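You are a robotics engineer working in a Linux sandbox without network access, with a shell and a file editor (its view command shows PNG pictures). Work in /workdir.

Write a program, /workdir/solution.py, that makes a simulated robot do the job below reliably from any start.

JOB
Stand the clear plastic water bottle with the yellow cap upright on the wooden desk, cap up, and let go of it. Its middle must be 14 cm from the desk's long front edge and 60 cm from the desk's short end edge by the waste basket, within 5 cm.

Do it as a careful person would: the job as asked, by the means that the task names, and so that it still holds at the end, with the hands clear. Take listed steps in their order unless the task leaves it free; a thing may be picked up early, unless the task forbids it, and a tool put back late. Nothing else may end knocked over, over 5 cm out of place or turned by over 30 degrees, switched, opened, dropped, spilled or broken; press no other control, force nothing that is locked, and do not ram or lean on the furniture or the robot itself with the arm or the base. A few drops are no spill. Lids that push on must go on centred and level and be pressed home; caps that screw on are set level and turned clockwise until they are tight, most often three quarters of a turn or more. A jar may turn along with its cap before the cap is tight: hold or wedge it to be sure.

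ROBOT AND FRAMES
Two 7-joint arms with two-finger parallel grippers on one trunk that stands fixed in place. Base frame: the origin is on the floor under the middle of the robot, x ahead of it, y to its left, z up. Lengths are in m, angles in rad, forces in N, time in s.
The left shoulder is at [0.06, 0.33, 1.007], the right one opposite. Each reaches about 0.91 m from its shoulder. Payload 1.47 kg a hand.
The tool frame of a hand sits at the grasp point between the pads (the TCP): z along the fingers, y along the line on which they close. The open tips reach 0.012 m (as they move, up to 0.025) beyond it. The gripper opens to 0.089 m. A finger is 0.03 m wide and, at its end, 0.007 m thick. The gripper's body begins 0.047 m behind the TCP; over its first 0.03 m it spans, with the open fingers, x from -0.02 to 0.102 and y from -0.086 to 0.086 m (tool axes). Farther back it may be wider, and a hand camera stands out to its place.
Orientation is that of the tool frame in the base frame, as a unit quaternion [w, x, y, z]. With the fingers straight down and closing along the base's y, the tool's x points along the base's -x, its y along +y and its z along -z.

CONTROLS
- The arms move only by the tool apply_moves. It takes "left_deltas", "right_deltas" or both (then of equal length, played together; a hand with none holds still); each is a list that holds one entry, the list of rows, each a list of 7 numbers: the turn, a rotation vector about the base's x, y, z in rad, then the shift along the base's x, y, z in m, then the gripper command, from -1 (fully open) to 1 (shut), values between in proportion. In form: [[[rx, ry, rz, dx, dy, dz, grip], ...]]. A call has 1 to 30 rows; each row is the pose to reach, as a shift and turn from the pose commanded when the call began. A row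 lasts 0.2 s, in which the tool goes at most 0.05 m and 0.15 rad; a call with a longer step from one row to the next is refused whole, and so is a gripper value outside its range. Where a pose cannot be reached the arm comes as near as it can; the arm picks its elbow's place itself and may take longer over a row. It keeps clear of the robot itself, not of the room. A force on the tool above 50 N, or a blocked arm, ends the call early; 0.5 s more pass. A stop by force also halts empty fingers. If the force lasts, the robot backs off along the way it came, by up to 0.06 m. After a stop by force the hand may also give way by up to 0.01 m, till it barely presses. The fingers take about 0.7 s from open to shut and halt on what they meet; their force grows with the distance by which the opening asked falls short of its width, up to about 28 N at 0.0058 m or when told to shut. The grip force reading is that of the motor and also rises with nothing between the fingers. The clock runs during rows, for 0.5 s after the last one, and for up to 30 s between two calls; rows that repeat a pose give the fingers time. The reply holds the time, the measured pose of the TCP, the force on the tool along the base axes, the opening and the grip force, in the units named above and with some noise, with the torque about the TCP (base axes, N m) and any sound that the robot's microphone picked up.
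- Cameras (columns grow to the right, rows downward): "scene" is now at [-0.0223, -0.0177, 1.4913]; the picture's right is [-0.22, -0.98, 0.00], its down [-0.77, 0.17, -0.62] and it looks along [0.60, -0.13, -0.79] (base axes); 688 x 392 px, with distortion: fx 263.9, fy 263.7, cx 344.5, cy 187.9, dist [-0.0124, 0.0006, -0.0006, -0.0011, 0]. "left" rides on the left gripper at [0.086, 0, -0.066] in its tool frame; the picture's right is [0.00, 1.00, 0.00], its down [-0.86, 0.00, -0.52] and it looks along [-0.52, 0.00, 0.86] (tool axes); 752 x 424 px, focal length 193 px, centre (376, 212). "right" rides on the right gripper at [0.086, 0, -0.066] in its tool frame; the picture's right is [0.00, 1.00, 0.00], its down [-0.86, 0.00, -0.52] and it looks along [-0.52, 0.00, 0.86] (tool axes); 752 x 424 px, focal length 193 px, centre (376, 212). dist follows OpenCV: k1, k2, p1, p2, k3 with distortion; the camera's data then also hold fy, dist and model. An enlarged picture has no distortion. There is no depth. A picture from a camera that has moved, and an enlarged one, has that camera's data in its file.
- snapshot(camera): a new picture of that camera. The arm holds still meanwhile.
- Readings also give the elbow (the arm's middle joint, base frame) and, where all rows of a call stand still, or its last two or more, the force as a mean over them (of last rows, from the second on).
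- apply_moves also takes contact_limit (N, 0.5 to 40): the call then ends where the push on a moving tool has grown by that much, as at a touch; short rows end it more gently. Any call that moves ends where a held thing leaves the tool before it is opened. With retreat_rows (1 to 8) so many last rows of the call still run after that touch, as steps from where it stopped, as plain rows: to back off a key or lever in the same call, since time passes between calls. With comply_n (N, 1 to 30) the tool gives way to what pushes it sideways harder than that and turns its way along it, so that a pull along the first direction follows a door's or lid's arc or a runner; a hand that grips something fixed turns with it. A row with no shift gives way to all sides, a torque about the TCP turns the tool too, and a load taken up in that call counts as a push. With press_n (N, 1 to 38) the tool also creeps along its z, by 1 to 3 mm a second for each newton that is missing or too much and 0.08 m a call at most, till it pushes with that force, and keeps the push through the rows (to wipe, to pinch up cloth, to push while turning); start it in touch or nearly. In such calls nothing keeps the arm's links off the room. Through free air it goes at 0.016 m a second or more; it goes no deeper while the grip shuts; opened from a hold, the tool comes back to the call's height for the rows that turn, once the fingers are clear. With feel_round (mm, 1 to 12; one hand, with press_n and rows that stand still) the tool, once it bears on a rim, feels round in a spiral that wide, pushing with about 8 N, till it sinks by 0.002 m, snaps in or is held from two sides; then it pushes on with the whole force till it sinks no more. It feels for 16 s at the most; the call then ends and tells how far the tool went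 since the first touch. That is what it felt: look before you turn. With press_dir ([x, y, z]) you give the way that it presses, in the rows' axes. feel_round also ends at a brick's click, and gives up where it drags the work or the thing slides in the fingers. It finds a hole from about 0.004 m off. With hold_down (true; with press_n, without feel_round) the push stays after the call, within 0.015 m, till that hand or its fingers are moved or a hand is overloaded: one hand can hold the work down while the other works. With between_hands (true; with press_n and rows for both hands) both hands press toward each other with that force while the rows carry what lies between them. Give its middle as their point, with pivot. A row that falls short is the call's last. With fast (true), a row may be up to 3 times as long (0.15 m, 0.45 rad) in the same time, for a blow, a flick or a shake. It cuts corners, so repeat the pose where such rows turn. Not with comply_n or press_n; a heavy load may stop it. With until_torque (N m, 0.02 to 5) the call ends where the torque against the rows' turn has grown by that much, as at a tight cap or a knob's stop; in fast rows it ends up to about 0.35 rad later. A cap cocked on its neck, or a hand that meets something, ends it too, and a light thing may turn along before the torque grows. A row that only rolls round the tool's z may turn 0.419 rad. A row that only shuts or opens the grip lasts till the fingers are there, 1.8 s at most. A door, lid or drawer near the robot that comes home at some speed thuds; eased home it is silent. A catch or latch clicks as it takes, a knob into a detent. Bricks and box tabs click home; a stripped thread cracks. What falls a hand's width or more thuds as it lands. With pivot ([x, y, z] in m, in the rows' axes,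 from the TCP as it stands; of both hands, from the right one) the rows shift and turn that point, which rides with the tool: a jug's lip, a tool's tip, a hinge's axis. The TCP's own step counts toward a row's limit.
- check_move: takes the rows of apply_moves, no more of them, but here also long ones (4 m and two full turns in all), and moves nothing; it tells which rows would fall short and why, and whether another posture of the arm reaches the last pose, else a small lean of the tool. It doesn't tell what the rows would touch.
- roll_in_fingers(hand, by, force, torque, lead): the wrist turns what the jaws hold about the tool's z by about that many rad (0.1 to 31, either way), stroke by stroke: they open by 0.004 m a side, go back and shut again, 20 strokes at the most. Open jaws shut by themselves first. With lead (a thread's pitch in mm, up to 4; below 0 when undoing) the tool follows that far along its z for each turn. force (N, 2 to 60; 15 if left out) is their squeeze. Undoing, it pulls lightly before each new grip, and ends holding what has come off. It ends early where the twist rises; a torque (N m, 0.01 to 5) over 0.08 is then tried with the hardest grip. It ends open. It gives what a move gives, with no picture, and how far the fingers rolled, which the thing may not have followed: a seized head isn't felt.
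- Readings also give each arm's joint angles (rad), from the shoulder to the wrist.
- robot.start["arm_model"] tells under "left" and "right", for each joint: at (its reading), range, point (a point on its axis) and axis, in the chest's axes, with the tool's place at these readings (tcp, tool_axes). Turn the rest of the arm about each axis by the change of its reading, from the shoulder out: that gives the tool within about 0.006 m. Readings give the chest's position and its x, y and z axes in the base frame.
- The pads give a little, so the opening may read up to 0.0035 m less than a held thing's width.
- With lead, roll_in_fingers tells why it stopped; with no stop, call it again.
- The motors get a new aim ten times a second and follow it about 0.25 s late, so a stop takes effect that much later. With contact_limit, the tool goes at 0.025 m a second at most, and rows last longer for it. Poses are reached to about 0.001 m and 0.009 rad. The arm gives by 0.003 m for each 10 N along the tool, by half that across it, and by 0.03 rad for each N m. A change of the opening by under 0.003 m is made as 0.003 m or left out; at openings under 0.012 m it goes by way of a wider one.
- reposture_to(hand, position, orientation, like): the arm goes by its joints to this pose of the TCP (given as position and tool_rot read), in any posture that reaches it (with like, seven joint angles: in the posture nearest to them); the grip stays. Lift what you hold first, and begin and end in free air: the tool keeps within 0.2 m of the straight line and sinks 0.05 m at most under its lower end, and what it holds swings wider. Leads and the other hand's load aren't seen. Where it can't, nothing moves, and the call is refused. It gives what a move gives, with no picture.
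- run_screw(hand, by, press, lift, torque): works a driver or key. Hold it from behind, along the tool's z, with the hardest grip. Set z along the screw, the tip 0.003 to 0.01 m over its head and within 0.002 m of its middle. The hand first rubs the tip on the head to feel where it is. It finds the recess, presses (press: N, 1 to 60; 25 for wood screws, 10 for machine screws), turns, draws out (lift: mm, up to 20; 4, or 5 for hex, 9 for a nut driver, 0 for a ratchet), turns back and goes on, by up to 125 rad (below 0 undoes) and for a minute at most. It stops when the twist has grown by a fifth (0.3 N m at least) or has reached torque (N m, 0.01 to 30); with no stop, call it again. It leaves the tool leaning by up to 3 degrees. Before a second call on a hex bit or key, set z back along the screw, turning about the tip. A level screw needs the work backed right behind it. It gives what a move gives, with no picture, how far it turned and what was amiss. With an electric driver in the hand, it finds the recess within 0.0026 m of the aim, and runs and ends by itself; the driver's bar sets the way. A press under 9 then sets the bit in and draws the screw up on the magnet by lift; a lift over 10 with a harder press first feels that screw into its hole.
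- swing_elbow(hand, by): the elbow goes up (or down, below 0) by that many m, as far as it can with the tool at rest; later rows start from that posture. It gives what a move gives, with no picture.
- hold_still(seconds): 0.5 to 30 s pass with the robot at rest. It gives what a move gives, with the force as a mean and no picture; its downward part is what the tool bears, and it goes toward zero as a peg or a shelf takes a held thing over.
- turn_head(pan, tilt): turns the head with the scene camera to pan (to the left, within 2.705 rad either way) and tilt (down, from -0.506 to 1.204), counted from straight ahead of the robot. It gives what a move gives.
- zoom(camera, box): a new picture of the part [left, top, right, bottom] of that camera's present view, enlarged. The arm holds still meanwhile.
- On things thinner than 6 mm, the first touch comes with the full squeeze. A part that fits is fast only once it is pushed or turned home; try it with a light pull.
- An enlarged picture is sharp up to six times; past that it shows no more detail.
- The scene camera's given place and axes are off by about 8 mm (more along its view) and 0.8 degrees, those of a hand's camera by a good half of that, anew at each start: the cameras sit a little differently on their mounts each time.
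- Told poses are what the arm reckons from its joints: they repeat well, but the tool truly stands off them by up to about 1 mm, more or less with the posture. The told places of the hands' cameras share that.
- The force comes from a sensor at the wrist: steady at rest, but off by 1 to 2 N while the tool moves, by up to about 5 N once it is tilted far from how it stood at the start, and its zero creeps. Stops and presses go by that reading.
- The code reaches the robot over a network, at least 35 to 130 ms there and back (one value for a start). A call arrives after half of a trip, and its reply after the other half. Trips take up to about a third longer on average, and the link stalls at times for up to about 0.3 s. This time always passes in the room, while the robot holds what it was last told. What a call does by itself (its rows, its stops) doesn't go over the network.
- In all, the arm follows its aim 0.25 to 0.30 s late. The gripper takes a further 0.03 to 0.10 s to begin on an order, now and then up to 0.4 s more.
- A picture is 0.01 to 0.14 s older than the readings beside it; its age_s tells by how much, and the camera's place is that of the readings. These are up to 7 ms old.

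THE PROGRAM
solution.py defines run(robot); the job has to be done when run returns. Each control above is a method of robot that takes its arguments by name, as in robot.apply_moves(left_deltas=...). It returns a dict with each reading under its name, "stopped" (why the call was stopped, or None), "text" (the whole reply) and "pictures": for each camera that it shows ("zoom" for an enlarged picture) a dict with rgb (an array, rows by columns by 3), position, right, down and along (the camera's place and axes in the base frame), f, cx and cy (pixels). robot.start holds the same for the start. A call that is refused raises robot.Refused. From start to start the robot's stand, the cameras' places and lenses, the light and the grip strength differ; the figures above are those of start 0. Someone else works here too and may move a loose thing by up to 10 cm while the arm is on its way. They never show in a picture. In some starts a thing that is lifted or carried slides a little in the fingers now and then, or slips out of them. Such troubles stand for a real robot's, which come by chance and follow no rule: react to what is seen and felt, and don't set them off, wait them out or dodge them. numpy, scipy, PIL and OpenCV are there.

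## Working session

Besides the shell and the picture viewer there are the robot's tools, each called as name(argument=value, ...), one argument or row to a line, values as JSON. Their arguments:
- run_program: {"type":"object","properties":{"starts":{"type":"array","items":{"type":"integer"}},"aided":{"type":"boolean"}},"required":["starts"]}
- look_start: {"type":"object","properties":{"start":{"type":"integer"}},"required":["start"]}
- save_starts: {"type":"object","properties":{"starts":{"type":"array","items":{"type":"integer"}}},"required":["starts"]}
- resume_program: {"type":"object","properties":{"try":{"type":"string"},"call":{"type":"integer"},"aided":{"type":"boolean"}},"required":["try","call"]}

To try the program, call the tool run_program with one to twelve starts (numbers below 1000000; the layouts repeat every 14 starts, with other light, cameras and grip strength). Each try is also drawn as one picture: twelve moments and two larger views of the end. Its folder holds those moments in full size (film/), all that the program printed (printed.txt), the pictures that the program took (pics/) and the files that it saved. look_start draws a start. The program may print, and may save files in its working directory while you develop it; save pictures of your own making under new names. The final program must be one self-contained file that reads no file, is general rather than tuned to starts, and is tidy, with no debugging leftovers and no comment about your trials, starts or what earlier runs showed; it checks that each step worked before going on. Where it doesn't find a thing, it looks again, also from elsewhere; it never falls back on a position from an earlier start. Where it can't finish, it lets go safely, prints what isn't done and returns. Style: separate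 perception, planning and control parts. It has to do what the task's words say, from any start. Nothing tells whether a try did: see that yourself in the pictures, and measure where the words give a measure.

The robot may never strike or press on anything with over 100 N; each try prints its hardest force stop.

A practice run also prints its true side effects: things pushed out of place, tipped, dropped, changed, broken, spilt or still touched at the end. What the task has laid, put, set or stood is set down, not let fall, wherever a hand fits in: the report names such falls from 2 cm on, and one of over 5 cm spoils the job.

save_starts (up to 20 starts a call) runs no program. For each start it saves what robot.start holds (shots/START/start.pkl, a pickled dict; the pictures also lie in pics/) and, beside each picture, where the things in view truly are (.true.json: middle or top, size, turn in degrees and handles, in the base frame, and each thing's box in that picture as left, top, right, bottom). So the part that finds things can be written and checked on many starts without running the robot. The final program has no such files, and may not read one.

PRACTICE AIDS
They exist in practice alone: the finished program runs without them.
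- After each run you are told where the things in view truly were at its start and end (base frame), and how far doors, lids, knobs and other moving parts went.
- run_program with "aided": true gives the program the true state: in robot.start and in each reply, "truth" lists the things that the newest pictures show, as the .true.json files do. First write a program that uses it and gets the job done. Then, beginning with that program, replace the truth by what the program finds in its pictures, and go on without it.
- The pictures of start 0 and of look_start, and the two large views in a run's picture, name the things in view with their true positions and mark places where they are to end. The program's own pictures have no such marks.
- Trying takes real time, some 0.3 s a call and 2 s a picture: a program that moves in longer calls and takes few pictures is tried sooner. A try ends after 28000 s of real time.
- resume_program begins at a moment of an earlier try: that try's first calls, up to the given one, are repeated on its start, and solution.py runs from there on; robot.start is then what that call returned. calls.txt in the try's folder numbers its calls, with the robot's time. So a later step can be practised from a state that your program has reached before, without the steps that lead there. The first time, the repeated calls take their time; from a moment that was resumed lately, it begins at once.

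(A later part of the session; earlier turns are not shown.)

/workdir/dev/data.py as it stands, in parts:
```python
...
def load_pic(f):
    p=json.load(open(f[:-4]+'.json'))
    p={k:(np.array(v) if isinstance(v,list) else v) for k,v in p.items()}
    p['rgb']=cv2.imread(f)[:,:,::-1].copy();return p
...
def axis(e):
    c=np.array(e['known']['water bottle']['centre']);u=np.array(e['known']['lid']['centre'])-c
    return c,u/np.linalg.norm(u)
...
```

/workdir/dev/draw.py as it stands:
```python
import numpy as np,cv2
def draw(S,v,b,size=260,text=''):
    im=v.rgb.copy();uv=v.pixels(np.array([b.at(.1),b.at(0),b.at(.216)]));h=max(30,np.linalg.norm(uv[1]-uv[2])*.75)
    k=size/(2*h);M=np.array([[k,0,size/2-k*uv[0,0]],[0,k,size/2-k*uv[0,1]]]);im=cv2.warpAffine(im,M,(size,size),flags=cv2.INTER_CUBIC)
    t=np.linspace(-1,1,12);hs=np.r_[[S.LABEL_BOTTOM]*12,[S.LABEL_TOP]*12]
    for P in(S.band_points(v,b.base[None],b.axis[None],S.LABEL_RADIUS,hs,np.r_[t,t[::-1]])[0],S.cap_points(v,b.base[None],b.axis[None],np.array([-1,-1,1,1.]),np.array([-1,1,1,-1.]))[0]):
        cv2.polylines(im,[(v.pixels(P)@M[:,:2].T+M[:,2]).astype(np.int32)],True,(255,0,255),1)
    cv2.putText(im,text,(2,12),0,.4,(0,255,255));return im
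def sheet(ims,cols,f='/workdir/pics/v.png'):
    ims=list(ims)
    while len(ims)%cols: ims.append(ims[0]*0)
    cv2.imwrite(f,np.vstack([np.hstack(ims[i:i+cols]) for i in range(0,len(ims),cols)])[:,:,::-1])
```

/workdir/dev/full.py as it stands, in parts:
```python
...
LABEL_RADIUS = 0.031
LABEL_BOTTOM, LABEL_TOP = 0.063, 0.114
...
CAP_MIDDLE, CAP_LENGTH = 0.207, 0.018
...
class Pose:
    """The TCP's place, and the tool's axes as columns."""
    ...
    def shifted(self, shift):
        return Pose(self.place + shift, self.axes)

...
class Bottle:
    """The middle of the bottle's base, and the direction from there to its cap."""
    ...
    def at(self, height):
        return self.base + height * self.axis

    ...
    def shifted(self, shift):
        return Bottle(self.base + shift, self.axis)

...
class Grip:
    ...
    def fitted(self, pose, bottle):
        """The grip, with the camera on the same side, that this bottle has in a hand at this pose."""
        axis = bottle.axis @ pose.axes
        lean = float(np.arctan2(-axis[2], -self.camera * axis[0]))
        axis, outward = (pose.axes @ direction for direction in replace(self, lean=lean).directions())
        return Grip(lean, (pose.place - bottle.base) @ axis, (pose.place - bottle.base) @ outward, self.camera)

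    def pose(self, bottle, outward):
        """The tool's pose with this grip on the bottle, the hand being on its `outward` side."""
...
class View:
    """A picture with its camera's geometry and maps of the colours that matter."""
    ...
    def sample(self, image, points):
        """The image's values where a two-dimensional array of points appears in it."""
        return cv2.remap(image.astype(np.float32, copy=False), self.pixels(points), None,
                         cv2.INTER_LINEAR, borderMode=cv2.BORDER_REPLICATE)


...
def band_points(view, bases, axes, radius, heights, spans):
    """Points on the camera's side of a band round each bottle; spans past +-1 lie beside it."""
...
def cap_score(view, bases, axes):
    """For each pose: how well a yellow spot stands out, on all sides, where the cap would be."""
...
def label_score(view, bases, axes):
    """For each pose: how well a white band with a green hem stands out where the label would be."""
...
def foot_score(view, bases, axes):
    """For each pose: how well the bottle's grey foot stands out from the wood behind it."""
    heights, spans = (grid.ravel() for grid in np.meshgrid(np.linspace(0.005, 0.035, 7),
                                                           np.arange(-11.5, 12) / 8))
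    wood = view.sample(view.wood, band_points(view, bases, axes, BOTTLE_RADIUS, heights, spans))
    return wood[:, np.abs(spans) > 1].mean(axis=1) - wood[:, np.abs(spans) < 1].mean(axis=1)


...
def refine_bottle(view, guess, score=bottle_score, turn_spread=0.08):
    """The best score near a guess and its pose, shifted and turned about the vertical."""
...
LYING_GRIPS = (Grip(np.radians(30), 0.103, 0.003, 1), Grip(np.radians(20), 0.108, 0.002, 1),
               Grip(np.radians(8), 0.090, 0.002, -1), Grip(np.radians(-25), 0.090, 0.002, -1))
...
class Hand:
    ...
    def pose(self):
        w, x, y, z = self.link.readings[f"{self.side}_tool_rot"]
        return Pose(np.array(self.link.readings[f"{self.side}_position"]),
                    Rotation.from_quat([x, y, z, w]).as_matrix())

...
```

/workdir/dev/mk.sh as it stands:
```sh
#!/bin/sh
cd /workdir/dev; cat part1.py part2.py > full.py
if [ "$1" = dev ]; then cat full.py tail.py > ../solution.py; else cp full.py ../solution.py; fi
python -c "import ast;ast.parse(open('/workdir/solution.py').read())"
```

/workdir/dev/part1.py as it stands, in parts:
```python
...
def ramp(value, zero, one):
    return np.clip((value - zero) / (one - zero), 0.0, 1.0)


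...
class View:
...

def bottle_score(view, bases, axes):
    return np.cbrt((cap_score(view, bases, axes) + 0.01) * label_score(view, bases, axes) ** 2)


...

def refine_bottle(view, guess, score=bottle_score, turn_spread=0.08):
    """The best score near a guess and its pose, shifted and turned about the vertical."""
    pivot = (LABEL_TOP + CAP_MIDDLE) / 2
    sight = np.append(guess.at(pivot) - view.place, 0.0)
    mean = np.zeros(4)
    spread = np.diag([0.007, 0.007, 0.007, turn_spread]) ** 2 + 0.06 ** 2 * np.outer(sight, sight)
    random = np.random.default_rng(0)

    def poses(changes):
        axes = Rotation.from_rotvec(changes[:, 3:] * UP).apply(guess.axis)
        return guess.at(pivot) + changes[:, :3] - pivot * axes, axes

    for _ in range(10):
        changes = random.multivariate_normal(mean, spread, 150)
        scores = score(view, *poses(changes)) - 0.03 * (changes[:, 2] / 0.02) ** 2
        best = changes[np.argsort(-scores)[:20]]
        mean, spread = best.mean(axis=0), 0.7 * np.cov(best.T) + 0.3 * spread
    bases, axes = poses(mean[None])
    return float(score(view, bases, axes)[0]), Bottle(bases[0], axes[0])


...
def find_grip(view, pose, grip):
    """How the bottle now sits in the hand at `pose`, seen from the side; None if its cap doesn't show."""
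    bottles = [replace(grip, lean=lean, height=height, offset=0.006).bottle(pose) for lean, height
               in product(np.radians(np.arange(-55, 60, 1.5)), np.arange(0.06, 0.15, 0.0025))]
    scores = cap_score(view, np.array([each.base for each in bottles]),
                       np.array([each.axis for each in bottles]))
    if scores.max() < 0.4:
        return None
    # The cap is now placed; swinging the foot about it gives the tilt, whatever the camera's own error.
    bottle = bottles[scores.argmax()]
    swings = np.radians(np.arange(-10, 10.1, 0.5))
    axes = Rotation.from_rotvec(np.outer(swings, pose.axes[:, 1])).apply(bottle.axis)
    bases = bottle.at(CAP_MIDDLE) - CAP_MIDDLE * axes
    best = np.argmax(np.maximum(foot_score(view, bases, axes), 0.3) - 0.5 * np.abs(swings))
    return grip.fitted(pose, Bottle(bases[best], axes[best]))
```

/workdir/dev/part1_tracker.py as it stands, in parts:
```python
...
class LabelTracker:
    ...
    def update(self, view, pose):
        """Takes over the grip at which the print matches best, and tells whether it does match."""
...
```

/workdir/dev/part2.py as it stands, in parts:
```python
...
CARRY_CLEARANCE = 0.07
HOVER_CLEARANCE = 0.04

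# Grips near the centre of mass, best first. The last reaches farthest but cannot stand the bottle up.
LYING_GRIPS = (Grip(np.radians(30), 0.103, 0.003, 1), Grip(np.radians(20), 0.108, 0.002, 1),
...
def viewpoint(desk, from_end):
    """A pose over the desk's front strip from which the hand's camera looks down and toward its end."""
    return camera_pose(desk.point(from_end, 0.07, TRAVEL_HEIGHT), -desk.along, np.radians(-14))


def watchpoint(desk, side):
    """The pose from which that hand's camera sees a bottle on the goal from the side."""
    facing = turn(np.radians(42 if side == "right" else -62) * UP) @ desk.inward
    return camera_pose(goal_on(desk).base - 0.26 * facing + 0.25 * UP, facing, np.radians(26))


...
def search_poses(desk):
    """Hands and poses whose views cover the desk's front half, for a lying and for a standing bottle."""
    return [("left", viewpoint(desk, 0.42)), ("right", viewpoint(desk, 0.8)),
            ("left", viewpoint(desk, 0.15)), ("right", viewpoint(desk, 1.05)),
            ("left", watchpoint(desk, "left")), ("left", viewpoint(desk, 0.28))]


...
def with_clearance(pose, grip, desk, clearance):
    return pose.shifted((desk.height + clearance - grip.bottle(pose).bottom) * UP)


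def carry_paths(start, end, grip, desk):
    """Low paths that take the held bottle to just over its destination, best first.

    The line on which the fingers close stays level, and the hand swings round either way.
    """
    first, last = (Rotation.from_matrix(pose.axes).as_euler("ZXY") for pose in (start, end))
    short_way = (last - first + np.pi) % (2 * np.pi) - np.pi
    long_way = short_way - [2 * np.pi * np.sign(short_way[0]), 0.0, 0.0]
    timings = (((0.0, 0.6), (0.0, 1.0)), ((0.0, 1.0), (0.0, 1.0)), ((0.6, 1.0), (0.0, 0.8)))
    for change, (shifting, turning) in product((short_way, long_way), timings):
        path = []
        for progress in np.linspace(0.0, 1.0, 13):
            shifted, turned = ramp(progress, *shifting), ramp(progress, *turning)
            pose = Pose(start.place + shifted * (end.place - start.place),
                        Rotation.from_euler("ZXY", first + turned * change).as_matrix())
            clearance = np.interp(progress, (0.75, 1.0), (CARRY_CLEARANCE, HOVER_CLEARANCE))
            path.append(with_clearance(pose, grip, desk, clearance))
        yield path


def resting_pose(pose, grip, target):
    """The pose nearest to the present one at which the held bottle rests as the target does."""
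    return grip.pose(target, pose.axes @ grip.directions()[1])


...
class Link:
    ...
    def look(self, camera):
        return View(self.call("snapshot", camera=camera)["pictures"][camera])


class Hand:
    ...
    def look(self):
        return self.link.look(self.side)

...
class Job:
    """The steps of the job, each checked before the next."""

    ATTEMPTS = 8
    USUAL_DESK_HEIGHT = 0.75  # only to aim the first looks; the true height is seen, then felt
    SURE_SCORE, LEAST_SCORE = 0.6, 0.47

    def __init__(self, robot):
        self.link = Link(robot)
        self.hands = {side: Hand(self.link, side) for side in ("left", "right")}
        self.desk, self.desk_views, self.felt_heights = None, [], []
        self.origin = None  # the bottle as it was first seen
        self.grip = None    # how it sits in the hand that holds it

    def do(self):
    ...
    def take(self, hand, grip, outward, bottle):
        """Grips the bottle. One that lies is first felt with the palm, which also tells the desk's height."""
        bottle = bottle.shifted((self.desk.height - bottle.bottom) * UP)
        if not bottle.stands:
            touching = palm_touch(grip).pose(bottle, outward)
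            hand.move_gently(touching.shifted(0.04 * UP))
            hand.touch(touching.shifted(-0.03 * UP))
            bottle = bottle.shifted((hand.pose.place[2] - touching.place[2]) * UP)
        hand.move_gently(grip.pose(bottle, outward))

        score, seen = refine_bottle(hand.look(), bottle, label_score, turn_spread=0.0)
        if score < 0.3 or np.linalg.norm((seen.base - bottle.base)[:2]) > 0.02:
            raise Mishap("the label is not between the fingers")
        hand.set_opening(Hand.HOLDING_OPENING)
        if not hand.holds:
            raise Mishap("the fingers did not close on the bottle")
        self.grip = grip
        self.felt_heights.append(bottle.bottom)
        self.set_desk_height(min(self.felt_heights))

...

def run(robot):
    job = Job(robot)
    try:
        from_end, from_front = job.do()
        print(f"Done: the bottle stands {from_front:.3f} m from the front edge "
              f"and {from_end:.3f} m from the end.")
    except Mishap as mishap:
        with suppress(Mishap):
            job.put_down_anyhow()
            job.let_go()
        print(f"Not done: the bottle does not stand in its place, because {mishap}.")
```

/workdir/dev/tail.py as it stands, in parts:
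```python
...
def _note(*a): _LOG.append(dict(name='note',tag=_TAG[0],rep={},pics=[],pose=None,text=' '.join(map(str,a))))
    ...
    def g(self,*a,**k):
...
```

View /workdir/pics/v.png

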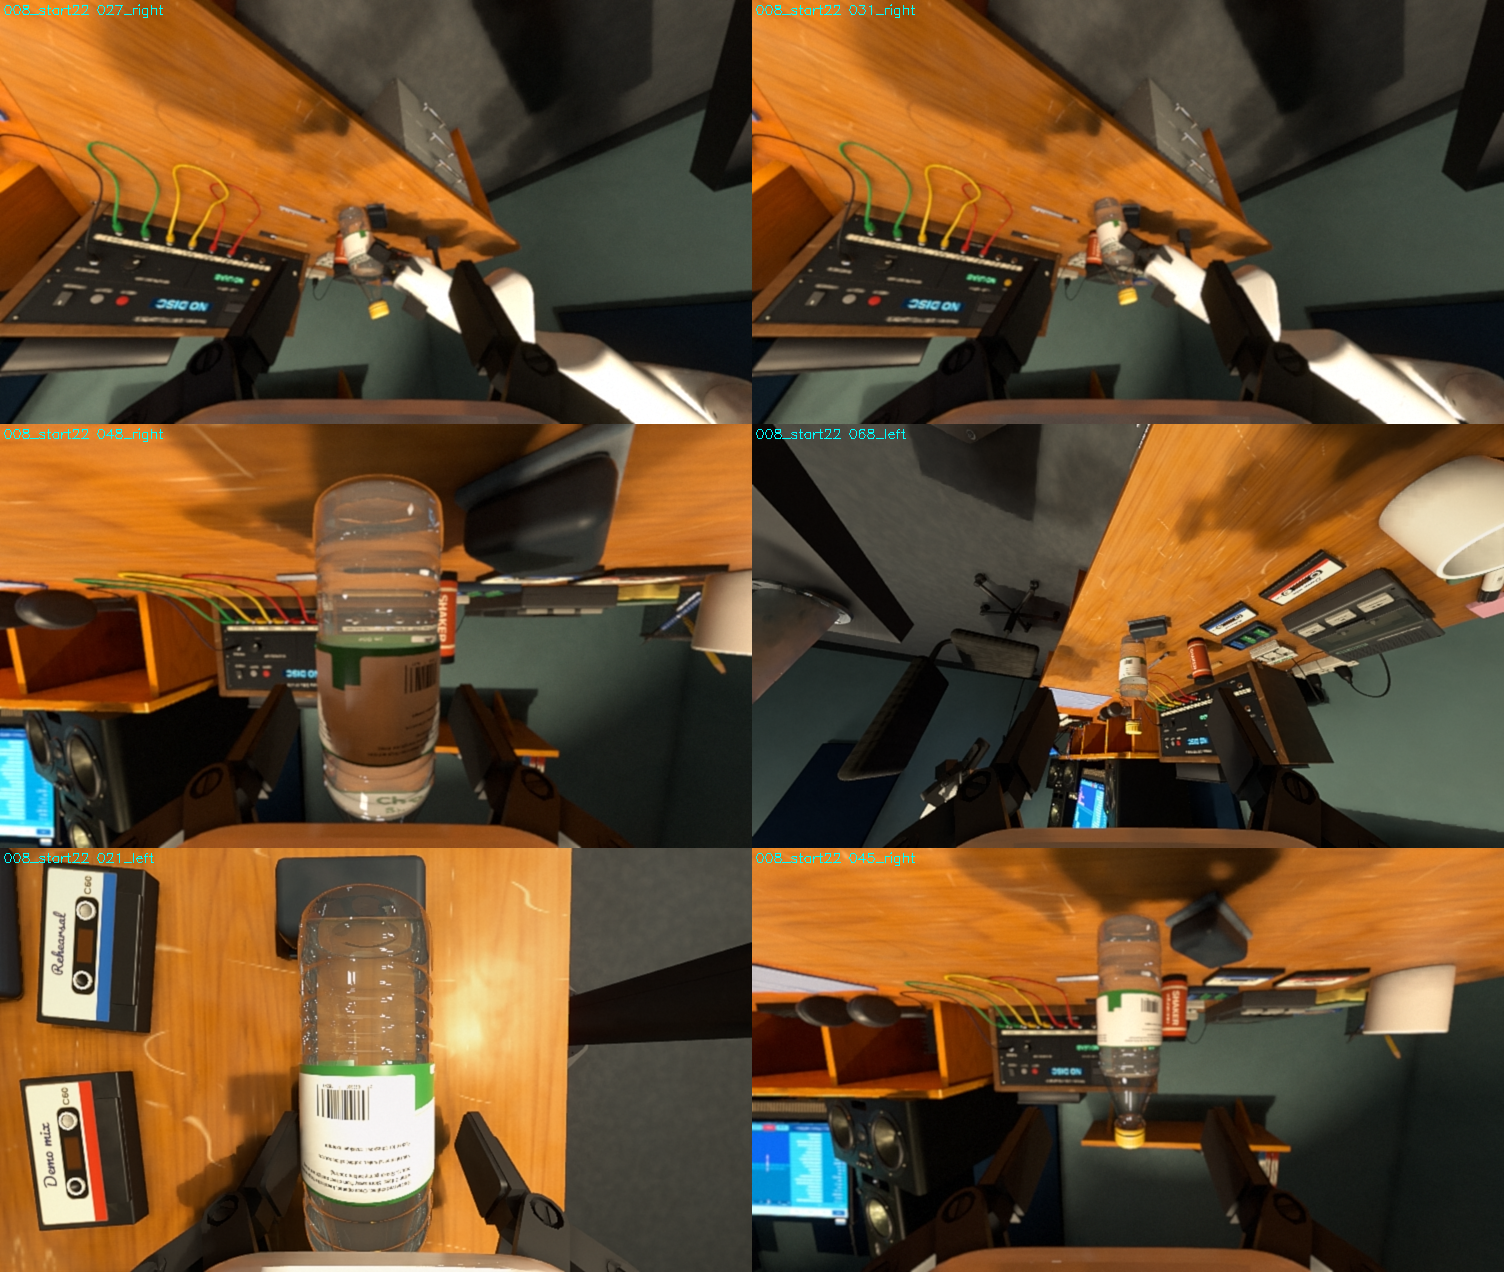

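```bash
cd /workdir/dev; cat data.py | head -40; cat t8.py | head -50; cat ../runs/008_start22/calls.txt | sed -n 18,32p | cut -c1-160; ls ../runs/008_start22/pics | sed -n 1,12p; cat ../runs/008_start22/pics/027_right.json | head -c 600
```

```text
import pickle,glob,json,os,numpy as np,cv2
def load_pic(f):
    p=json.load(open(f[:-4]+'.json'))
    p={k:(np.array(v) if isinstance(v,list) else v) for k,v in p.items()}
    p['rgb']=cv2.imread(f)[:,:,::-1].copy();return p
def entries(d):
    L=pickle.load(open(d+'/log.pkl','rb'));files=sorted(glob.glob(d+'/pics/*.png'));out=[];known={}
    byc={}
    for f in files: byc.setdefault(os.path.basename(f)[4:-4],[]).append(f)
    for e in L:
        T={t['name']:t for t in e['rep'].get('truth') or []};known.update(T)
        for c in e['pics']:
            if not byc.get(c): continue
            out.append(dict(file=byc[c].pop(0),cam=c,tag=e['tag'],pose=e['pose'],truth=T,known=dict(known),rep=e['rep']))
    return out
def axis(e):
    c=np.array(e['known']['water bottle']['centre']);u=np.array(e['known']['lid']['centre'])-c
    return c,u/np.linalg.norm(u)
if __name__=='__main__':
    import sys
    for i,e in enumerate(entries(sys.argv[1])): print(i,e['file'],e['tag'])
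from data import *
import full as S
from full import *
from draw import *
def foot_score(view, bases, axes,m):
    rows, spans = (grid.ravel() for grid in np.meshgrid(np.linspace(-1,1,7),np.arange(-11.5, 12) / 8))
    points = band_points(view, bases, axes, BOTTLE_RADIUS, 0.02+0.015*rows, spans)
    g=view.sample(m,points);ins=np.abs(spans)<1
    return g[:,ins].mean(axis=1)-g[:,~ins].mean(axis=1)
def rel(pose,b):
    u=pose.axes.T@b.axis;al=np.arctan2(-u[2],-u[0]);g=Grip(al,0,0,1);a,n=g.directions();r=pose.axes.T@(pose.place-b.base)
    return Grip(al,r@a,r@n,1)
ims=[]
for s in range(1,13):
    if s==11: continue
    E=entries(f'../runs/003_start{s}')
    for e in E:
        if e['tag'] in('observe','set') and e['cam']=='right':
            c,u=axis(e);T=Bottle(c-.1065*u,u);v=View(load_pic(e['file']));pose=Pose(*e['pose']['left']);g0=Grip(np.radians(22),.098,.004,1)
            gs=[replace(g0,lean=g0.lean+np.radians(a),height=g0.height+h) for a in range(-44,45,1) for h in np.arange(-.021,.04,.002)]
            bs=[g.bottle(pose) for g in gs];sc=cap_score(v,np.array([b.base for b in bs]),np.array([b.axis for b in bs]));g1=gs[sc.argmax()];b1=bs[sc.argmax()]
            an=np.radians(np.arange(-12,12.1,.5));axes=Rotation.from_rotvec(np.outer(an,pose.axes[:,1])).apply(b1.axis);bases=b1.at(CAP_MIDDLE)-CAP_MIDDLE*axes
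            f=v.rgb.astype(np.float32)+6;f=cv2.GaussianBlur(f,(0,0),.8);bl=np.log(f[...,2]/f[...,0]);bl=ramp(bl-np.median(bl[v.wood>.9]),.1,.8)
            out=[]
            for m in(1-v.wood,bl):
                fs=foot_score(v,bases,axes,m);k=fs.argmax();g2=rel(pose,Bottle(bases[k],axes[k]));out.append('%.2f %.1f'%(fs[k],np.degrees(g2.lean-rel(pose,T).lean)))
            gt=rel(pose,T)
            print(s,e['tag'],'cap %.2f dlean %.1f ds %.1f'%(sc.max(),np.degrees(g1.lean-gt.lean),1e3*(g1.height-gt.height)),'foot',out,'true %.0f off %.1f'%(np.degrees(gt.lean),gt.offset*1e3))
            if s in(1,4,7,9):
                v.rgb=np.repeat((bl*255).astype(np.uint8)[...,None],3,2);ims.append(draw(S,v,T,size=250))
sheet(ims,4)
18 29.5 s apply_moves
19 29.6 s check_move
20 35.2 s apply_moves
21 38.9 s apply_moves
22 39.0 s snapshot
23 40.1 s apply_moves
24 42.9 s apply_moves
25 42.9 s snapshot
26 44.7 s apply_moves
27 47.9 s apply_moves
28 47.9 s snapshot
29 48.7 s snapshot
30 53.1 s reposture_to
31 55.6 s reposture_to
32 55.6 s check_move
000_left.json
000_left.png
000_right.json
000_right.png
000_scene.json
000_scene.png
004_left.json
004_left.png
006_left.json
006_left.png
007_left.json
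007_left.png
{"position": [0.4043, -0.3357, 1.0213], "right": [-0.6573, 0.7537, -0.0004], "down": [0.4114, 0.3593, 0.8376], "along": [0.6314, 0.5504, -0.5463], "f": 192.8, "cx": 376.0, "cy": 212.0, "age_s": 0.068}
```

```bash
cd /workdir/dev; cat > data2.py <<'EOF'
import pickle,glob,json,os,numpy as np,cv2
from data import load_pic
def snaps(d):
    L=pickle.load(open(d+'/log.pkl','rb'));files=[f for f in sorted(glob.glob(d+'/pics/*.png')) if not os.path.basename(f).startswith('000')];out=[];known={};grip=None
    for e in L:
        T={t['name']:t for t in e['rep'].get('truth') or []};known.update(T)
        if e['name']=='snapshot':
            f=files.pop(0);assert e['args']['camera'] in f,(f,e['args'])
            out.append(dict(file=f,cam=e['args']['camera'],tag=e['tag'],pose=e['pose'],truth=T,known=dict(known),rep=e['rep']))
    assert not files,files
    return out
def true_bottle(e,S):
    c=np.array(e['known']['water bottle']['centre']);u=np.array(e['known']['lid']['centre'])-c;u/=np.linalg.norm(u)
    return S.Bottle(c-.1065*u,u)
def runs(*pats):
    return [d for p in pats for d in sorted(glob.glob('/workdir/runs/'+p)) if os.path.exists(d+'/log.pkl')]
EOF
cat > t9.py <<'EOF'
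from data2 import *
import full as S
from full import *
def fg(view,pose,grip,wl,wf,pen):
    bottles = [replace(grip, lean=lean, height=height, offset=0.006).bottle(pose) for lean, height
               in product(np.radians(np.arange(-55, 70, 1.5)), np.arange(0.05, 0.16, 0.0025))]
    scores = cap_score(view, np.array([each.base for each in bottles]), np.array([each.axis for each in bottles]))
    bottle = bottles[scores.argmax()]
    swings = np.radians(np.arange(-25, 25.1, 0.5))
    axes = Rotation.from_rotvec(np.outer(swings, pose.axes[:, 1])).apply(bottle.axis)
    bases = bottle.at(CAP_MIDDLE) - CAP_MIDDLE * axes
    F=foot_score(view, bases, axes);Lb=label_score(view,bases,axes)
    out=[]
    for sc in (F,Lb,F+Lb,F+2*Lb):
        k=np.argmax(sc-pen*np.abs(swings));out.append((sc[k],grip.fitted(pose,Bottle(bases[k],axes[k]))))
    return scores.max(),out
for d in runs('007*','008*'):
    for e in snaps(d):
        if e['tag']=='watch' and 'lid' in e['truth']:
            h='left' if e['cam']=='right' else 'right'
            v=View(load_pic(e['file']));pose=Pose(*e['pose'][h]);g0=LYING_GRIPS[0];gt=g0.fitted(pose,true_bottle(e,S))
            c,out=fg(v,pose,g0,1,1,0.2)
            print(d[-11:],e['file'][-13:-10],'true %3.0f %.3f %.3f'%(np.degrees(gt.lean),gt.height,gt.offset),'cap %.2f'%c,' | '.join('%.2f %4.1f %3.0f %3.0f'%(s,np.degrees(g.lean-gt.lean),1e3*(g.height-gt.height),1e3*(g.offset-gt.offset)) for s,g in out))
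EOF
python t9.py
```

```text
/007_start0 027 true  30 0.105 -0.000 cap 0.86 0.58  0.7  -5   1 | 0.25  1.2  -5   2 | 0.83  0.7  -5   1 | 1.07  0.7  -5   1
/007_start0 031 true  30 0.104 0.001 cap 0.89 0.90 -0.3  -4  -1 | 0.24  0.2  -4  -0 | 1.14 -0.3  -4  -1 | 1.37 -0.3  -4  -1
007_start11 029 true  32 0.101 0.009 cap 0.84 0.93 -1.0   2  -4 | 0.26  0.0   2  -2 | 1.18 -1.0   2  -4 | 1.42 -1.0   2  -4
007_start11 033 true  32 0.100 0.008 cap 0.86 0.93 -1.1   2  -4 | 0.22  0.4   3  -2 | 1.13 -0.6   2  -3 | 1.34 -0.6   2  -3
007_start12 051 true  34 0.106 0.001 cap 0.89 0.76  0.1   2   0 | 0.31  0.6   2   1 | 1.06  0.6   2   1 | 1.37  0.6   2   1
007_start12 055 true  34 0.104 0.002 cap 0.91 0.71 -0.1   3  -1 | 0.29  0.4   3   0 | 0.99 -0.1   3  -1 | 1.27 -0.1   3  -1
007_start13 048 true  29 0.102 0.000 cap 0.81 0.63  0.2  -7  -5 | 0.08  1.2  -7  -3 | 0.71  0.7  -7  -4 | 0.79  0.7  -7  -4
007_start13 052 true  30 0.101 0.001 cap 0.83 0.96 -0.1  -6  -6 | 0.03  0.9  -6  -4 | 0.97 -0.1  -6  -6 | 0.98  0.4  -6  -5
007_start14 027 true  30 0.098 0.003 cap 0.86 0.78  0.5   1  -1 | 0.16  1.5   1   1 | 0.93  0.5   1  -1 | 1.09  1.0   1   0
007_start14 031 true  30 0.098 0.003 cap 0.93 0.83  0.1   2  -1 | 0.16  1.1   2   1 | 0.99  0.1   2  -1 | 1.15  0.1   2  -1
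/007_start4 028 true  34 0.105 0.005 cap 0.85 0.97  0.4   5  -0 | 0.30  0.9   5   1 | 1.26  0.4   5  -0 | 1.56  0.4   5  -0
/007_start4 032 true  34 0.105 0.006 cap 0.87 0.87  1.2   5   0 | 0.26  2.2   5   2 | 1.12  1.2   5   0 | 1.37  1.2   5   0
008_start20 027 true  29 0.099 0.001 cap 0.91 0.85  0.6   1  -4 | 0.17  1.6   1  -3 | 0.99  0.6   1  -4 | 1.13  0.6   1  -4
008_start20 031 true  29 0.099 0.001 cap 0.80 0.77  0.1   4  -6 | 0.16  1.6   4  -3 | 0.93  0.6   4  -5 | 1.09  0.6   4  -5
008_start21 028 true  44 0.113 0.006 cap 0.80 0.88  0.4  -6  -2 | 0.50  0.9  -6  -1 | 1.38  0.4  -6  -2 | 1.87  0.4  -6  -2
008_start21 032 true  44 0.112 0.006 cap 0.83 0.77  1.3  -2  -3 | 0.44  0.8  -2  -4 | 1.21  1.3  -2  -3 | 1.64  1.3  -2  -3
008_start22 027 true  48 0.120 0.027 cap 0.84 0.44 -15.3  -7 -25 | 0.64  2.2  -2   3 | 1.07  0.2  -3   0 | 1.69  0.7  -3   1
008_start22 031 true  47 0.119 0.027 cap 0.88 0.50 -0.7  -3  -1 | 0.58  0.8  -2   2 | 1.05 -0.7  -3  -1 | 1.62  0.3  -2   1
008_start23 027 true  30 0.104 0.002 cap 0.87 0.53  0.5   3  -8 | 0.17  5.5   3   1 | 0.72  0.5   3  -8 | 0.90  0.5   3  -8
008_start23 031 true  30 0.103 0.002 cap 0.90 0.76 -0.1   2  -8 | 0.20  0.4   2  -7 | 0.96 -0.1   2  -8 | 1.16 -0.1   2  -8
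008_start24 030 true  18 0.099 0.005 cap 0.82 0.48  0.1  -1  -3 | 0.06  4.1  -1   5 | 0.51  0.1  -1  -3 | 0.54  0.1  -1  -3
008_start24 034 true  18 0.098 0.005 cap 0.88 0.82 -0.5  -0  -4 | 0.18  0.5  -0  -2 | 0.99 -0.5  -0  -4 | 1.16  0.0  -0  -3
008_start25 028 true  30 0.098 0.003 cap 0.83 0.94 -0.2  -3  -2 | 0.08  1.8  -3   2 | 1.01 -0.2  -3  -2 | 1.08 -0.2  -3  -2
008_start25 032 true  30 0.097 0.002 cap 0.90 0.79 -0.1  -2  -1 | 0.09  0.9  -2   1 | 0.87 -0.1  -2  -1 | 0.94 -0.1  -2  -1
008_start26 028 true  35 0.108 -0.002 cap 0.74 0.74  0.3  -1  -4 | 0.21  0.8  -1  -3 | 0.95  0.3  -1  -4 | 1.16  0.3  -1  -4
008_start26 032 true  35 0.107 -0.002 cap 0.78 0.93 -0.4   3  -5 | 0.23  0.1   2  -4 | 1.16 -0.4   3  -5 | 1.39 -0.4   3  -5
008_start27 028 true  30 0.103 0.003 cap 0.82 0.59  0.4  -3   3 | 0.16  1.9  -3   5 | 0.74  0.4  -3   3 | 0.90  0.4  -3   3
008_start27 032 true  30 0.102 0.002 cap 0.91 0.72  1.2  -2   2 | 0.13  2.2  -2   4 | 0.85  1.2  -2   2 | 0.98  1.2  -2   2
008_start28 027 true  30 0.104 0.002 cap 0.89 0.73  0.9  -1   1 | 0.22  1.9  -1   3 | 0.95  0.9  -1   1 | 1.18  0.9  -1   1
008_start28 031 true  30 0.103 0.002 cap 0.89 0.89 -0.3  -1   2 | 0.22 -0.3  -1   2 | 1.11 -0.3  -1   2 | 1.33 -0.3  -1   2
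008_start29 028 true  34 0.110 -0.002 cap 0.86 0.72 -0.3  -2  -4 | 0.31  0.2  -2  -3 | 1.03 -0.3  -2  -4 | 1.34 -0.3  -2  -4
008_start29 032 true  34 0.109 -0.003 cap 0.84 0.92 -0.5  -1  -4 | 0.29  0.0  -1  -3 | 1.20 -0.5  -1  -4 | 1.49 -0.5  -1  -4
008_start30 027 true  30 0.105 0.002 cap 0.84 0.57  0.6   8  -6 | 0.21  1.6   8  -4 | 0.78  0.6   8  -6 | 0.99  0.6   8  -6
008_start30 031 true  30 0.104 0.001 cap 0.93 0.76  0.5   8  -5 | 0.20  1.5   8  -4 | 0.96  0.5   8  -5 | 1.16  0.5   8  -5
008_start31 027 true  30 0.104 0.000 cap 0.91 0.84  0.3  -4  -1 | 0.21  1.8  -4   2 | 1.03  0.3  -4  -1 | 1.23  0.8  -4   0
008_start31 031 true  29 0.103 0.000 cap 0.92 0.87 -0.3  -4  -0 | 0.20  0.2  -4   1 | 1.07 -0.3  -4  -0 | 1.27 -0.3  -4  -0
```

```bash
cd /workdir/dev; cat > t10.py <<'EOF'
from data2 import *
import full as S
from full import *
def hem_score(view,bases,axes):
    heights, spans = (grid.ravel() for grid in np.meshgrid(np.arange(-0.012, 0.005, 0.001)+0.0005, np.arange(-9.5, 10) / 8))
    green = view.sample(view.green, band_points(view, bases, axes, LABEL_RADIUS, LABEL_BOTTOM + heights, spans))
    on=(heights>0)&(np.abs(spans)<1)
    return green[:,on].mean(axis=1)-green[:,~on].mean(axis=1)
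for d in runs('007*','008*'):
    for e in snaps(d):
        if e['tag']=='take':
            v=View(load_pic(e['file']));T=true_bottle(e,S)
            c=np.array(e['truth']['water bottle']['centre']);T=Bottle(c-.1065*T.axis,T.axis)
            o=[]
            for sc in(label_score,hem_score):
                for sh in(0,0.03,-0.03,0.06,-.06):
                    g=T.shifted(sh*T.axis);s,b=refine_bottle(v,g,sc,turn_spread=0.0);o.append('%.2f/%2.0f'%(s,1e3*np.linalg.norm(b.base-g.base)))
                o.append('|')
            print(d[-11:],e['file'][-13:-10],*o)
EOF
python t10.py
```

```text
/007_start0 /02 0.87/ 1 0.87/30 0.87/30 0.12/21 0.03/ 9 | 0.91/10 0.38/30 0.00/ 8 0.40/16 0.00/ 4 |
007_start11 /02 0.81/11 0.79/33 0.80/31 0.17/30 0.04/ 9 | 0.86/17 0.27/27 0.00/ 5 0.28/20 0.00/ 8 |
007_start12 /02 0.84/12 0.83/32 0.82/31 0.16/33 0.02/11 | 0.87/17 0.25/27 0.00/ 8 0.21/16 0.00/ 8 |
007_start12 /04 0.83/12 0.15/ 8 0.83/30 0.14/29 0.02/12 | 0.84/18 0.19/28 0.60/27 0.17/18 0.00/ 7 |
007_start13 /02 0.89/ 4 0.89/29 0.89/31 0.13/27 0.02/10 | 0.90/ 9 0.30/30 0.00/ 7 0.34/22 0.00/ 4 |
007_start13 /04 0.88/ 4 0.88/29 0.88/31 0.13/25 0.02/ 7 | 0.89/ 9 0.30/29 0.00/ 8 0.30/13 0.00/ 6 |
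007_start14 /02 0.80/14 0.79/37 0.80/29 0.08/23 0.79/54 | 0.88/15 0.02/15 0.86/27 0.02/18 0.00/11 |
/007_start4 /02 0.79/ 6 0.79/34 0.78/27 0.04/ 8 0.01/13 | 0.89/ 3 0.10/23 0.88/27 0.10/ 8 0.00/13 |
008_start20 /02 0.83/ 4 0.83/34 0.83/26 0.05/ 6 0.03/13 | 0.86/ 7 0.10/26 0.00/10 0.11/12 0.00/ 7 |
008_start21 /02 0.89/ 5 0.89/28 0.87/31 0.03/10 0.02/10 | 0.89/ 8 0.33/38 0.00/ 7 0.34/16 0.00/12 |
008_start22 /02 0.91/ 8 0.91/24 0.76/32 0.10/34 0.02/ 7 | 0.87/15 0.00/ 8 0.00/ 4 0.40/18 0.00/ 6 |
008_start22 048 0.17/47 0.11/13 0.06/19 0.11/28 0.05/15 | 0.65/33 0.04/23 0.00/ 5 0.05/29 0.00/ 3 |
008_start23 /02 0.89/ 6 0.89/28 0.88/33 0.88/58 0.02/ 9 | 0.88/ 6 0.35/37 0.88/33 0.35/14 0.00/ 2 |
008_start24 /02 0.84/ 9 0.83/32 0.83/30 0.12/29 0.01/14 | 0.86/11 0.24/28 0.00/ 9 0.25/16 0.00/ 3 |
008_start25 /02 0.79/ 9 0.81/35 0.81/27 0.06/ 9 0.06/67 | 0.87/11 0.02/13 0.84/27 0.02/18 0.00/ 7 |
008_start26 /02 0.88/ 3 0.88/28 0.88/31 0.03/ 8 0.03/11 | 0.87/ 5 0.29/33 0.00/ 6 0.31/17 0.00/ 7 |
008_start27 /02 0.85/ 8 0.85/31 0.84/30 0.84/61 0.03/ 6 | 0.88/ 5 0.28/32 0.00/ 5 0.29/ 6 0.00/ 4 |
008_start28 /02 0.88/ 8 0.88/30 0.88/33 0.16/36 0.02/ 6 | 0.89/12 0.31/35 0.00/ 5 0.33/20 0.00/ 2 |
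008_start29 /02 0.90/11 0.90/24 0.73/32 0.90/54 0.01/13 | 0.89/ 9 0.33/42 0.88/37 0.33/11 0.00/ 9 |
008_start30 /02 0.90/ 5 0.90/29 0.90/32 0.05/23 0.04/ 8 | 0.87/ 6 0.31/34 0.87/31 0.34/19 0.00/ 4 |
008_start31 /02 0.87/10 0.87/31 0.87/32 0.14/30 0.02/12 | 0.87/16 0.30/32 0.65/30 0.30/19 0.01/10 |
```

```bash
cd /workdir/dev; cat > t10.py <<'EOF'
from data2 import *
import full as S
from full import *
def hem_score(view,bottle):
    heights, spans = (grid.ravel() for grid in np.meshgrid(np.arange(-0.0115, 0.005, 0.001), np.linspace(-0.9,0.9,19)))
    bases = bottle.base+np.outer(np.arange(-0.015,0.0151,0.001),bottle.axis)
    axes=np.broadcast_to(bottle.axis,bases.shape)
    green = view.sample(view.green, band_points(view, bases, axes, LABEL_RADIUS, LABEL_BOTTOM + heights, spans))
    sc=green[:,heights>0].mean(axis=1)-green[:,heights<0].mean(axis=1)
    return sc.max(),sc.argmax()-15
for d in runs('007*','008*'):
    for e in snaps(d):
        if e['tag']=='take':
            v=View(load_pic(e['file']));T=true_bottle(e,S)
            c=np.array(e['truth']['water bottle']['centre']);T=Bottle(c-.1065*T.axis,T.axis)
            print(d[-11:],e['file'][-13:-10],*['%.2f/%3d'%hem_score(v,T.shifted(sh*T.axis)) for sh in(0,0.03,-0.03,0.045,0.06,-.06,0.08)])
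EOF
python t10.py
```

```text
/007_start0 /02 0.78/ -1 0.13/ 15 0.00/-15 0.33/  3 0.33/-12 0.00/ -5 0.00/-15
007_start11 /02 0.65/ -2 0.20/  8 0.00/-15 0.20/ -7 0.00/ -5 0.00/-15 0.00/-15
007_start12 /02 0.67/ -2 0.17/  9 0.00/-15 0.17/ -6 0.00/ -4 0.00/-15 0.00/-15
007_start12 /04 0.64/ -3 0.14/  8 0.00/-15 0.14/ -7 0.00/ -5 0.00/-15 0.00/-15
007_start13 /02 0.80/ -1 0.26/ 15 0.00/ -9 0.26/  0 0.26/-15 0.00/  4 0.00/-15
007_start13 /04 0.79/  0 0.24/ 15 0.00/ -9 0.24/  1 0.24/-14 0.00/  4 0.00/-15
007_start14 /02 0.75/ -5 0.02/ 13 0.00/-15 0.02/ -2 0.02/-15 0.00/-14 0.00/-15
/007_start4 /02 0.88/ -3 -0.00/ 15 0.00/-15 0.09/  4 0.09/-11 0.00/-15 0.00/-14
008_start20 /02 0.73/ -4 0.08/ 15 0.00/-15 0.08/  1 0.08/-14 0.00/-15 0.00/-15
008_start21 /02 0.84/  2 0.00/  5 0.00/-15 0.29/  9 0.29/ -6 0.00/ -9 0.00/ -9
008_start22 /02 0.77/  6 0.00/  9 0.00/-15 0.28/ 10 0.28/ -5 0.00/-15 0.00/ -6
008_start22 048 0.48/  1 0.00/  5 0.00/-15 0.00/  2 0.00/ 15 0.00/-15 0.00/ -1
008_start23 /02 0.87/  2 0.00/  5 0.00/-15 0.28/ 10 0.28/ -5 0.00/-15 0.00/ -8
008_start24 /02 0.75/ -2 0.17/ 12 0.00/-15 0.17/ -3 0.17/-15 0.00/ -5 0.00/-15
008_start25 /02 0.71/ -5 0.02/ 11 0.00/-15 0.02/ -4 0.00/  1 0.00/-15 0.00/-15
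008_start26 /02 0.85/  1 0.00/  3 0.00/-15 0.22/  5 0.22/-10 0.00/ -7 0.00/-13
008_start27 /02 0.82/  0 0.00/  5 0.00/-14 0.24/ 10 0.24/ -5 0.00/ -1 0.00/ -6
008_start28 /02 0.73/  0 0.19/ 15 0.00/-15 0.19/  0 0.19/-15 0.00/ -3 0.00/-15
008_start29 /02 0.88/  7 0.00/ 10 0.00/-15 0.23/ 15 0.31/  3 0.00/-15 0.00/  2
008_start30 /02 0.83/  1 0.00/  4 0.00/-15 0.25/  8 0.25/ -7 0.00/-15 0.00/ -9
008_start31 /02 0.65/  0 0.22/ 11 0.00/ -3 0.22/ -4 0.07/-15 0.00/ 10 0.00/ -8
```

```bash
cd /workdir/dev; cp part1.py part1_v1.py; python - <<'EOF'
def rep(s,a,b):
    assert s.count(a)==1,(s.count(a),a);return s.replace(a,b)
s=open('part1.py').read()
s=rep(s,'''def bottle_score(view, bases, axes):''','''def hem_score(view, bottle):
    """How well the label's green hem, which shows in shadow too, stands out about where it should be."""
    heights, spans = (grid.ravel() for grid in np.meshgrid(np.arange(-0.0115, 0.005, 0.001),
                                                           np.linspace(-0.9, 0.9, 19)))
    bases = bottle.base + np.outer(np.linspace(-0.015, 0.015, 31), bottle.axis)
    green = view.sample(view.green, band_points(view, bases, bottle.axis[None], LABEL_RADIUS,
                                                LABEL_BOTTOM + heights, spans))
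    return float(np.max(green[:, heights > 0].mean(axis=1) - green[:, heights < 0].mean(axis=1)))


def bottle_score(view, bases, axes):''')
s=rep(s,'def refine_bottle(view, guess, score=bottle_score, turn_spread=0.08):','def refine_bottle(view, guess):')
s=rep(s,'0.007, turn_spread])','0.007, 0.08])')
s=rep(s,'scores = score(view, *poses(changes))','scores = bottle_score(view, *poses(changes))')
s=rep(s,'float(score(view, bases, axes)[0])','float(bottle_score(view, bases, axes)[0])')
s=rep(s,'np.radians(np.arange(-55, 60, 1.5)), np.arange(0.06, 0.15, 0.0025)','np.radians(np.arange(-55, 70, 1.5)), np.arange(0.05, 0.16, 0.0025)')
s=rep(s,'''    # The cap is now placed; swinging the foot about it gives the tilt, whatever the camera's own error.''','''    # The cap is now placed; swinging the rest about it gives the tilt, whatever the camera's own error.''')
s=rep(s,'np.arange(-10, 10.1, 0.5)','np.arange(-25, 25.1, 0.5)')
s=rep(s,'''    best = np.argmax(np.maximum(foot_score(view, bases, axes), 0.3) - 0.5 * np.abs(swings))''','''    fits = foot_score(view, bases, axes) + 2 * label_score(view, bases, axes)
    best = np.argmax(np.maximum(fits, 0.35) - 0.2 * np.abs(swings))''')
open('part1.py','w').write(s)

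s=open('part2.py').read()
s=rep(s,'''HOVER_CLEARANCE = 0.04
''','''HOVER_CLEARANCE = 0.04
SAG = 0.045  # how much lower the ends of a lying bottle can get when it slides in the fingers
''')
a=s.index('def carry_paths');b=s.index('def resting_pose')
s=s[:a]+'''def carry_paths(start, end, grip, desk):
    """Low paths that take the held bottle to over its destination, best first.

    The line on which the fingers close stays level, and the hand swings round either way. The bottle
    is best turned over the free place where it lay; if it passes over other things tilted, it goes higher.
    """
    first, last = (Rotation.from_matrix(pose.axes).as_euler("ZXY") for pose in (start, end))
    short_way = (last - first + np.pi) % (2 * np.pi) - np.pi
    long_way = short_way - [2 * np.pi * np.sign(short_way[0]), 0.0, 0.0]
    timings = (((0.5, 1.0), (0.0, 0.7)), ((0.0, 1.0), (0.0, 1.0)), ((0.0, 0.6), (0.0, 1.0)))
    for change, (shifting, turning) in product((short_way, long_way), timings):
        path = []
        for progress in np.linspace(0.0, 1.0, 13):
            shifted, turned = ramp(progress, *shifting), ramp(progress, *turning)
            pose = Pose(start.place + shifted * (end.place - start.place),
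                        Rotation.from_euler("ZXY", first + turned * change).as_matrix())
            sag = SAG * np.linalg.norm(grip.bottle(pose).axis[:2]) * (progress >= shifting[0])
            path.append(with_clearance(pose, grip, desk, CARRY_CLEARANCE + sag))
        yield path


'''+s[b:]
s=rep(s,'''            ("left", viewpoint(desk, 0.15)), ("right", viewpoint(desk, 1.05)),
            ("left", watchpoint(desk, "left")), ("left", viewpoint(desk, 0.28))]''','''            ("left", viewpoint(desk, 0.15)), ("right", viewpoint(desk, 1.05)),
            ("left", watchpoint(desk, "left")), ("left", viewpoint(desk, 0.28))]''')
s=rep(s,'''    return [("left", viewpoint(desk, 0.42)), ("right", viewpoint(desk, 0.8)),
''','''    return [("right", watchpoint(desk, "right")),
            ("left", viewpoint(desk, 0.42)), ("right", viewpoint(desk, 0.8)),
''')
s=rep(s,'''
        score, seen = refine_bottle(hand.look(), bottle, label_score, turn_spread=0.0)
        if score < 0.3 or np.linalg.norm((seen.base - bottle.base)[:2]) > 0.02:
''','''        if hem_score(hand.look(), bottle) < self.LEAST_HEM_SCORE:
''')
s=rep(s,'''    SURE_SCORE, LEAST_SCORE = 0.6, 0.47
''','''    SURE_SCORE, LEAST_SCORE, LEAST_HEM_SCORE = 0.6, 0.47, 0.38
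''')
open('part2.py','w').write(s)
s=open('tail.py').read()
s=rep(s,"def run(robot):\n","""_hs=hem_score
def hem_score(*a):
    r=_hs(*a);_note('  hem %.2f'%r);return r
def run(robot):\n""")
open('tail.py','w').write(s)
EOF
./mk.sh dev
```

```text
(no output)
```

run_program(
  starts=[22,21,12],
  aided=true,
)

```text
start 22: the program ran to its end; ended at 48 s after 29 calls; force stops 0; side effects: none; picture: runs/009_start22/film.png
truly, at the start (base frame, m): water bottle middle [0.681, 0.156, 0.782], turned -180.0 degrees; side desk front top [0.69, -0.08, 0.75], turned -90.0 degrees; lid middle [0.681, 0.259, 0.782], turned -180.0 degrees; screen cleaning pad middle [0.69, 0.023, 0.764], turned 0.0 degrees
truly, at the end (base frame, m): water bottle middle [0.686, -0.09, 0.856], turned 111.0 degrees; side desk front top [0.69, -0.08, 0.75], turned -90.0 degrees; lid middle [0.686, -0.09, 0.96], turned 111.0 degrees; screen cleaning pad middle [0.69, 0.023, 0.764], turned 0.0 degrees; percussion shaker middle [0.865, -0.065, 0.805], turned -90.0 degrees; cassette middle [0.855, 0.04, 0.755], turned -96.0 degrees; touch stylus middle [0.84, -0.201, 0.754], turned -85.0 degrees; cassette middle [0.87, 0.17, 0.755], turned -86.0 degrees; rechargeable battery middle [0.95, -0.011, 0.761], turned 0.0 degrees; rechargeable battery middle [0.95, 0.018, 0.761], turned 0.0 degrees; rechargeable battery middle [0.95, 0.05, 0.761], turned 0.0 degrees; battery tray middle [0.95, 0.02, 0.758], turned -90.0 degrees; tape stop key middle [0.972, 0.126, 0.795], slid to -0.0 (shut 0.0, open 0.004)
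truly, parts that move: tape stop key slides from 0 (shut) to 4 (open) mm: -0 at the start, -0 to -0 on the way, -0 at the end; tape play key slides from 0 (shut) to 4 (open) mm: -0 at the start, -0 to -0 on the way, -0 at the end; tape rewind key slides from 0 (shut) to 4 (open) mm: -0 at the start, -0 to -0 on the way, -0 at the end; cassette lid turns from 0 (shut) to 100 (open) degrees: -0 at the start, -0 to -0 on the way, -0 at the end; top grey drawer unit drawer slides from 0 (shut) to 455 (open) mm: 0 at the start, 0 to 0 on the way, 0 at the end
Done: the bottle stands 0.141 m from the front edge and 0.596 m from the end.

start 21: the program ran to its end; ended at 47 s after 29 calls; force stops 0; side effects: none; picture: runs/009_start21/film.png
truly, at the start (base frame, m): water bottle middle [0.681, 0.106, 0.782], turned -180.0 degrees; side desk front top [0.69, -0.13, 0.75], turned -90.0 degrees; screen cleaning pad middle [0.69, -0.027, 0.764], turned 0.0 degrees; lid middle [0.681, 0.209, 0.782], turned -180.0 degrees; touch stylus middle [0.84, -0.251, 0.754], turned -85.0 degrees; percussion shaker middle [0.865, -0.115, 0.805], turned -90.0 degrees
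truly, at the end (base frame, m): water bottle middle [0.691, -0.141, 0.856], turned 108.0 degrees; side desk front top [0.69, -0.13, 0.75], turned -90.0 degrees; lid middle [0.691, -0.141, 0.96], turned 108.0 degrees; screen cleaning pad middle [0.69, -0.027, 0.764], turned 0.0 degrees; percussion shaker middle [0.865, -0.115, 0.805], turned -90.0 degrees; cassette middle [0.855, -0.01, 0.755], turned -96.0 degrees; touch stylus middle [0.84, -0.251, 0.754], turned -85.0 degrees; cassette middle [0.87, 0.12, 0.755], turned -86.0 degrees; rechargeable battery middle [0.95, -0.061, 0.761], turned 0.0 degrees; rechargeable battery middle [0.95, -0.032, 0.761], turned 0.0 degrees; rechargeable battery middle [0.95, 0.0, 0.761], turned 0.0 degrees; battery tray middle [0.95, -0.03, 0.758], turned -90.0 degrees; tape stop key middle [0.972, 0.076, 0.795], slid to -0.0 (shut 0.0, open 0.004)
truly, parts that move: tape stop key slides from 0 (shut) to 4 (open) mm: -0 at the start, -0 to -0 on the way, -0 at the end; tape play key slides from 0 (shut) to 4 (open) mm: -0 at the start, -0 to -0 on the way, -0 at the end; tape rewind key slides from 0 (shut) to 4 (open) mm: -0 at the start, -0 to -0 on the way, -0 at the end; cassette lid turns from 0 (shut) to 100 (open) degrees: -0 at the start, -0 to -0 on the way, -0 at the end; top grey drawer unit drawer slides from 0 (shut) to 455 (open) mm: 0 at the start, 0 to 0 on the way, 0 at the end
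Done: the bottle stands 0.141 m from the front edge and 0.594 m from the end.

start 12: the program ran to its end; ended at 54 s after 30 calls; force stops 0; side effects: none; picture: runs/009_start12/film.png
truly, at the start (base frame, m): water bottle middle [0.681, 0.106, 0.782], turned -180.0 degrees; side desk front top [0.69, -0.13, 0.75], turned -90.0 degrees; screen cleaning pad middle [0.69, -0.027, 0.764], turned 0.0 degrees
truly, at the end (base frame, m): water bottle middle [0.694, -0.15, 0.856], turned 108.0 degrees; side desk front top [0.69, -0.13, 0.75], turned -90.0 degrees; lid middle [0.694, -0.15, 0.96], turned 108.0 degrees; screen cleaning pad middle [0.69, -0.027, 0.764], turned 0.0 degrees; percussion shaker middle [0.865, -0.115, 0.805], turned -90.0 degrees; cassette middle [0.855, -0.01, 0.755], turned -96.0 degrees; touch stylus middle [0.84, -0.251, 0.754], turned -85.0 degrees; cassette middle [0.87, 0.12, 0.755], turned -86.0 degrees; rechargeable battery middle [0.95, -0.061, 0.761], turned 0.0 degrees; rechargeable battery middle [0.95, -0.032, 0.761], turned 0.0 degrees; rechargeable battery middle [0.95, 0.0, 0.761], turned 0.0 degrees; battery tray middle [0.95, -0.03, 0.758], turned -90.0 degrees; tape stop key middle [0.972, 0.076, 0.795], slid to -0.0 (shut 0.0, open 0.004)
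truly, parts that move: tape stop key slides from 0 (shut) to 4 (open) mm: -0 at the start, -0 to -0 on the way, -0 at the end; tape play key slides from 0 (shut) to 4 (open) mm: -0 at the start, -0 to -0 on the way, -0 at the end; tape rewind key slides from 0 (shut) to 4 (open) mm: -0 at the start, -0 to -0 on the way, -0 at the end; cassette lid turns from 0 (shut) to 100 (open) degrees: -0 at the start, -0 to -0 on the way, -0 at the end; top grey drawer unit drawer slides from 0 (shut) to 455 (open) mm: 0 at the start, 0 to 0 on the way, 0 at the end
Done: the bottle stands 0.146 m from the front edge and 0.593 m from the end.
```

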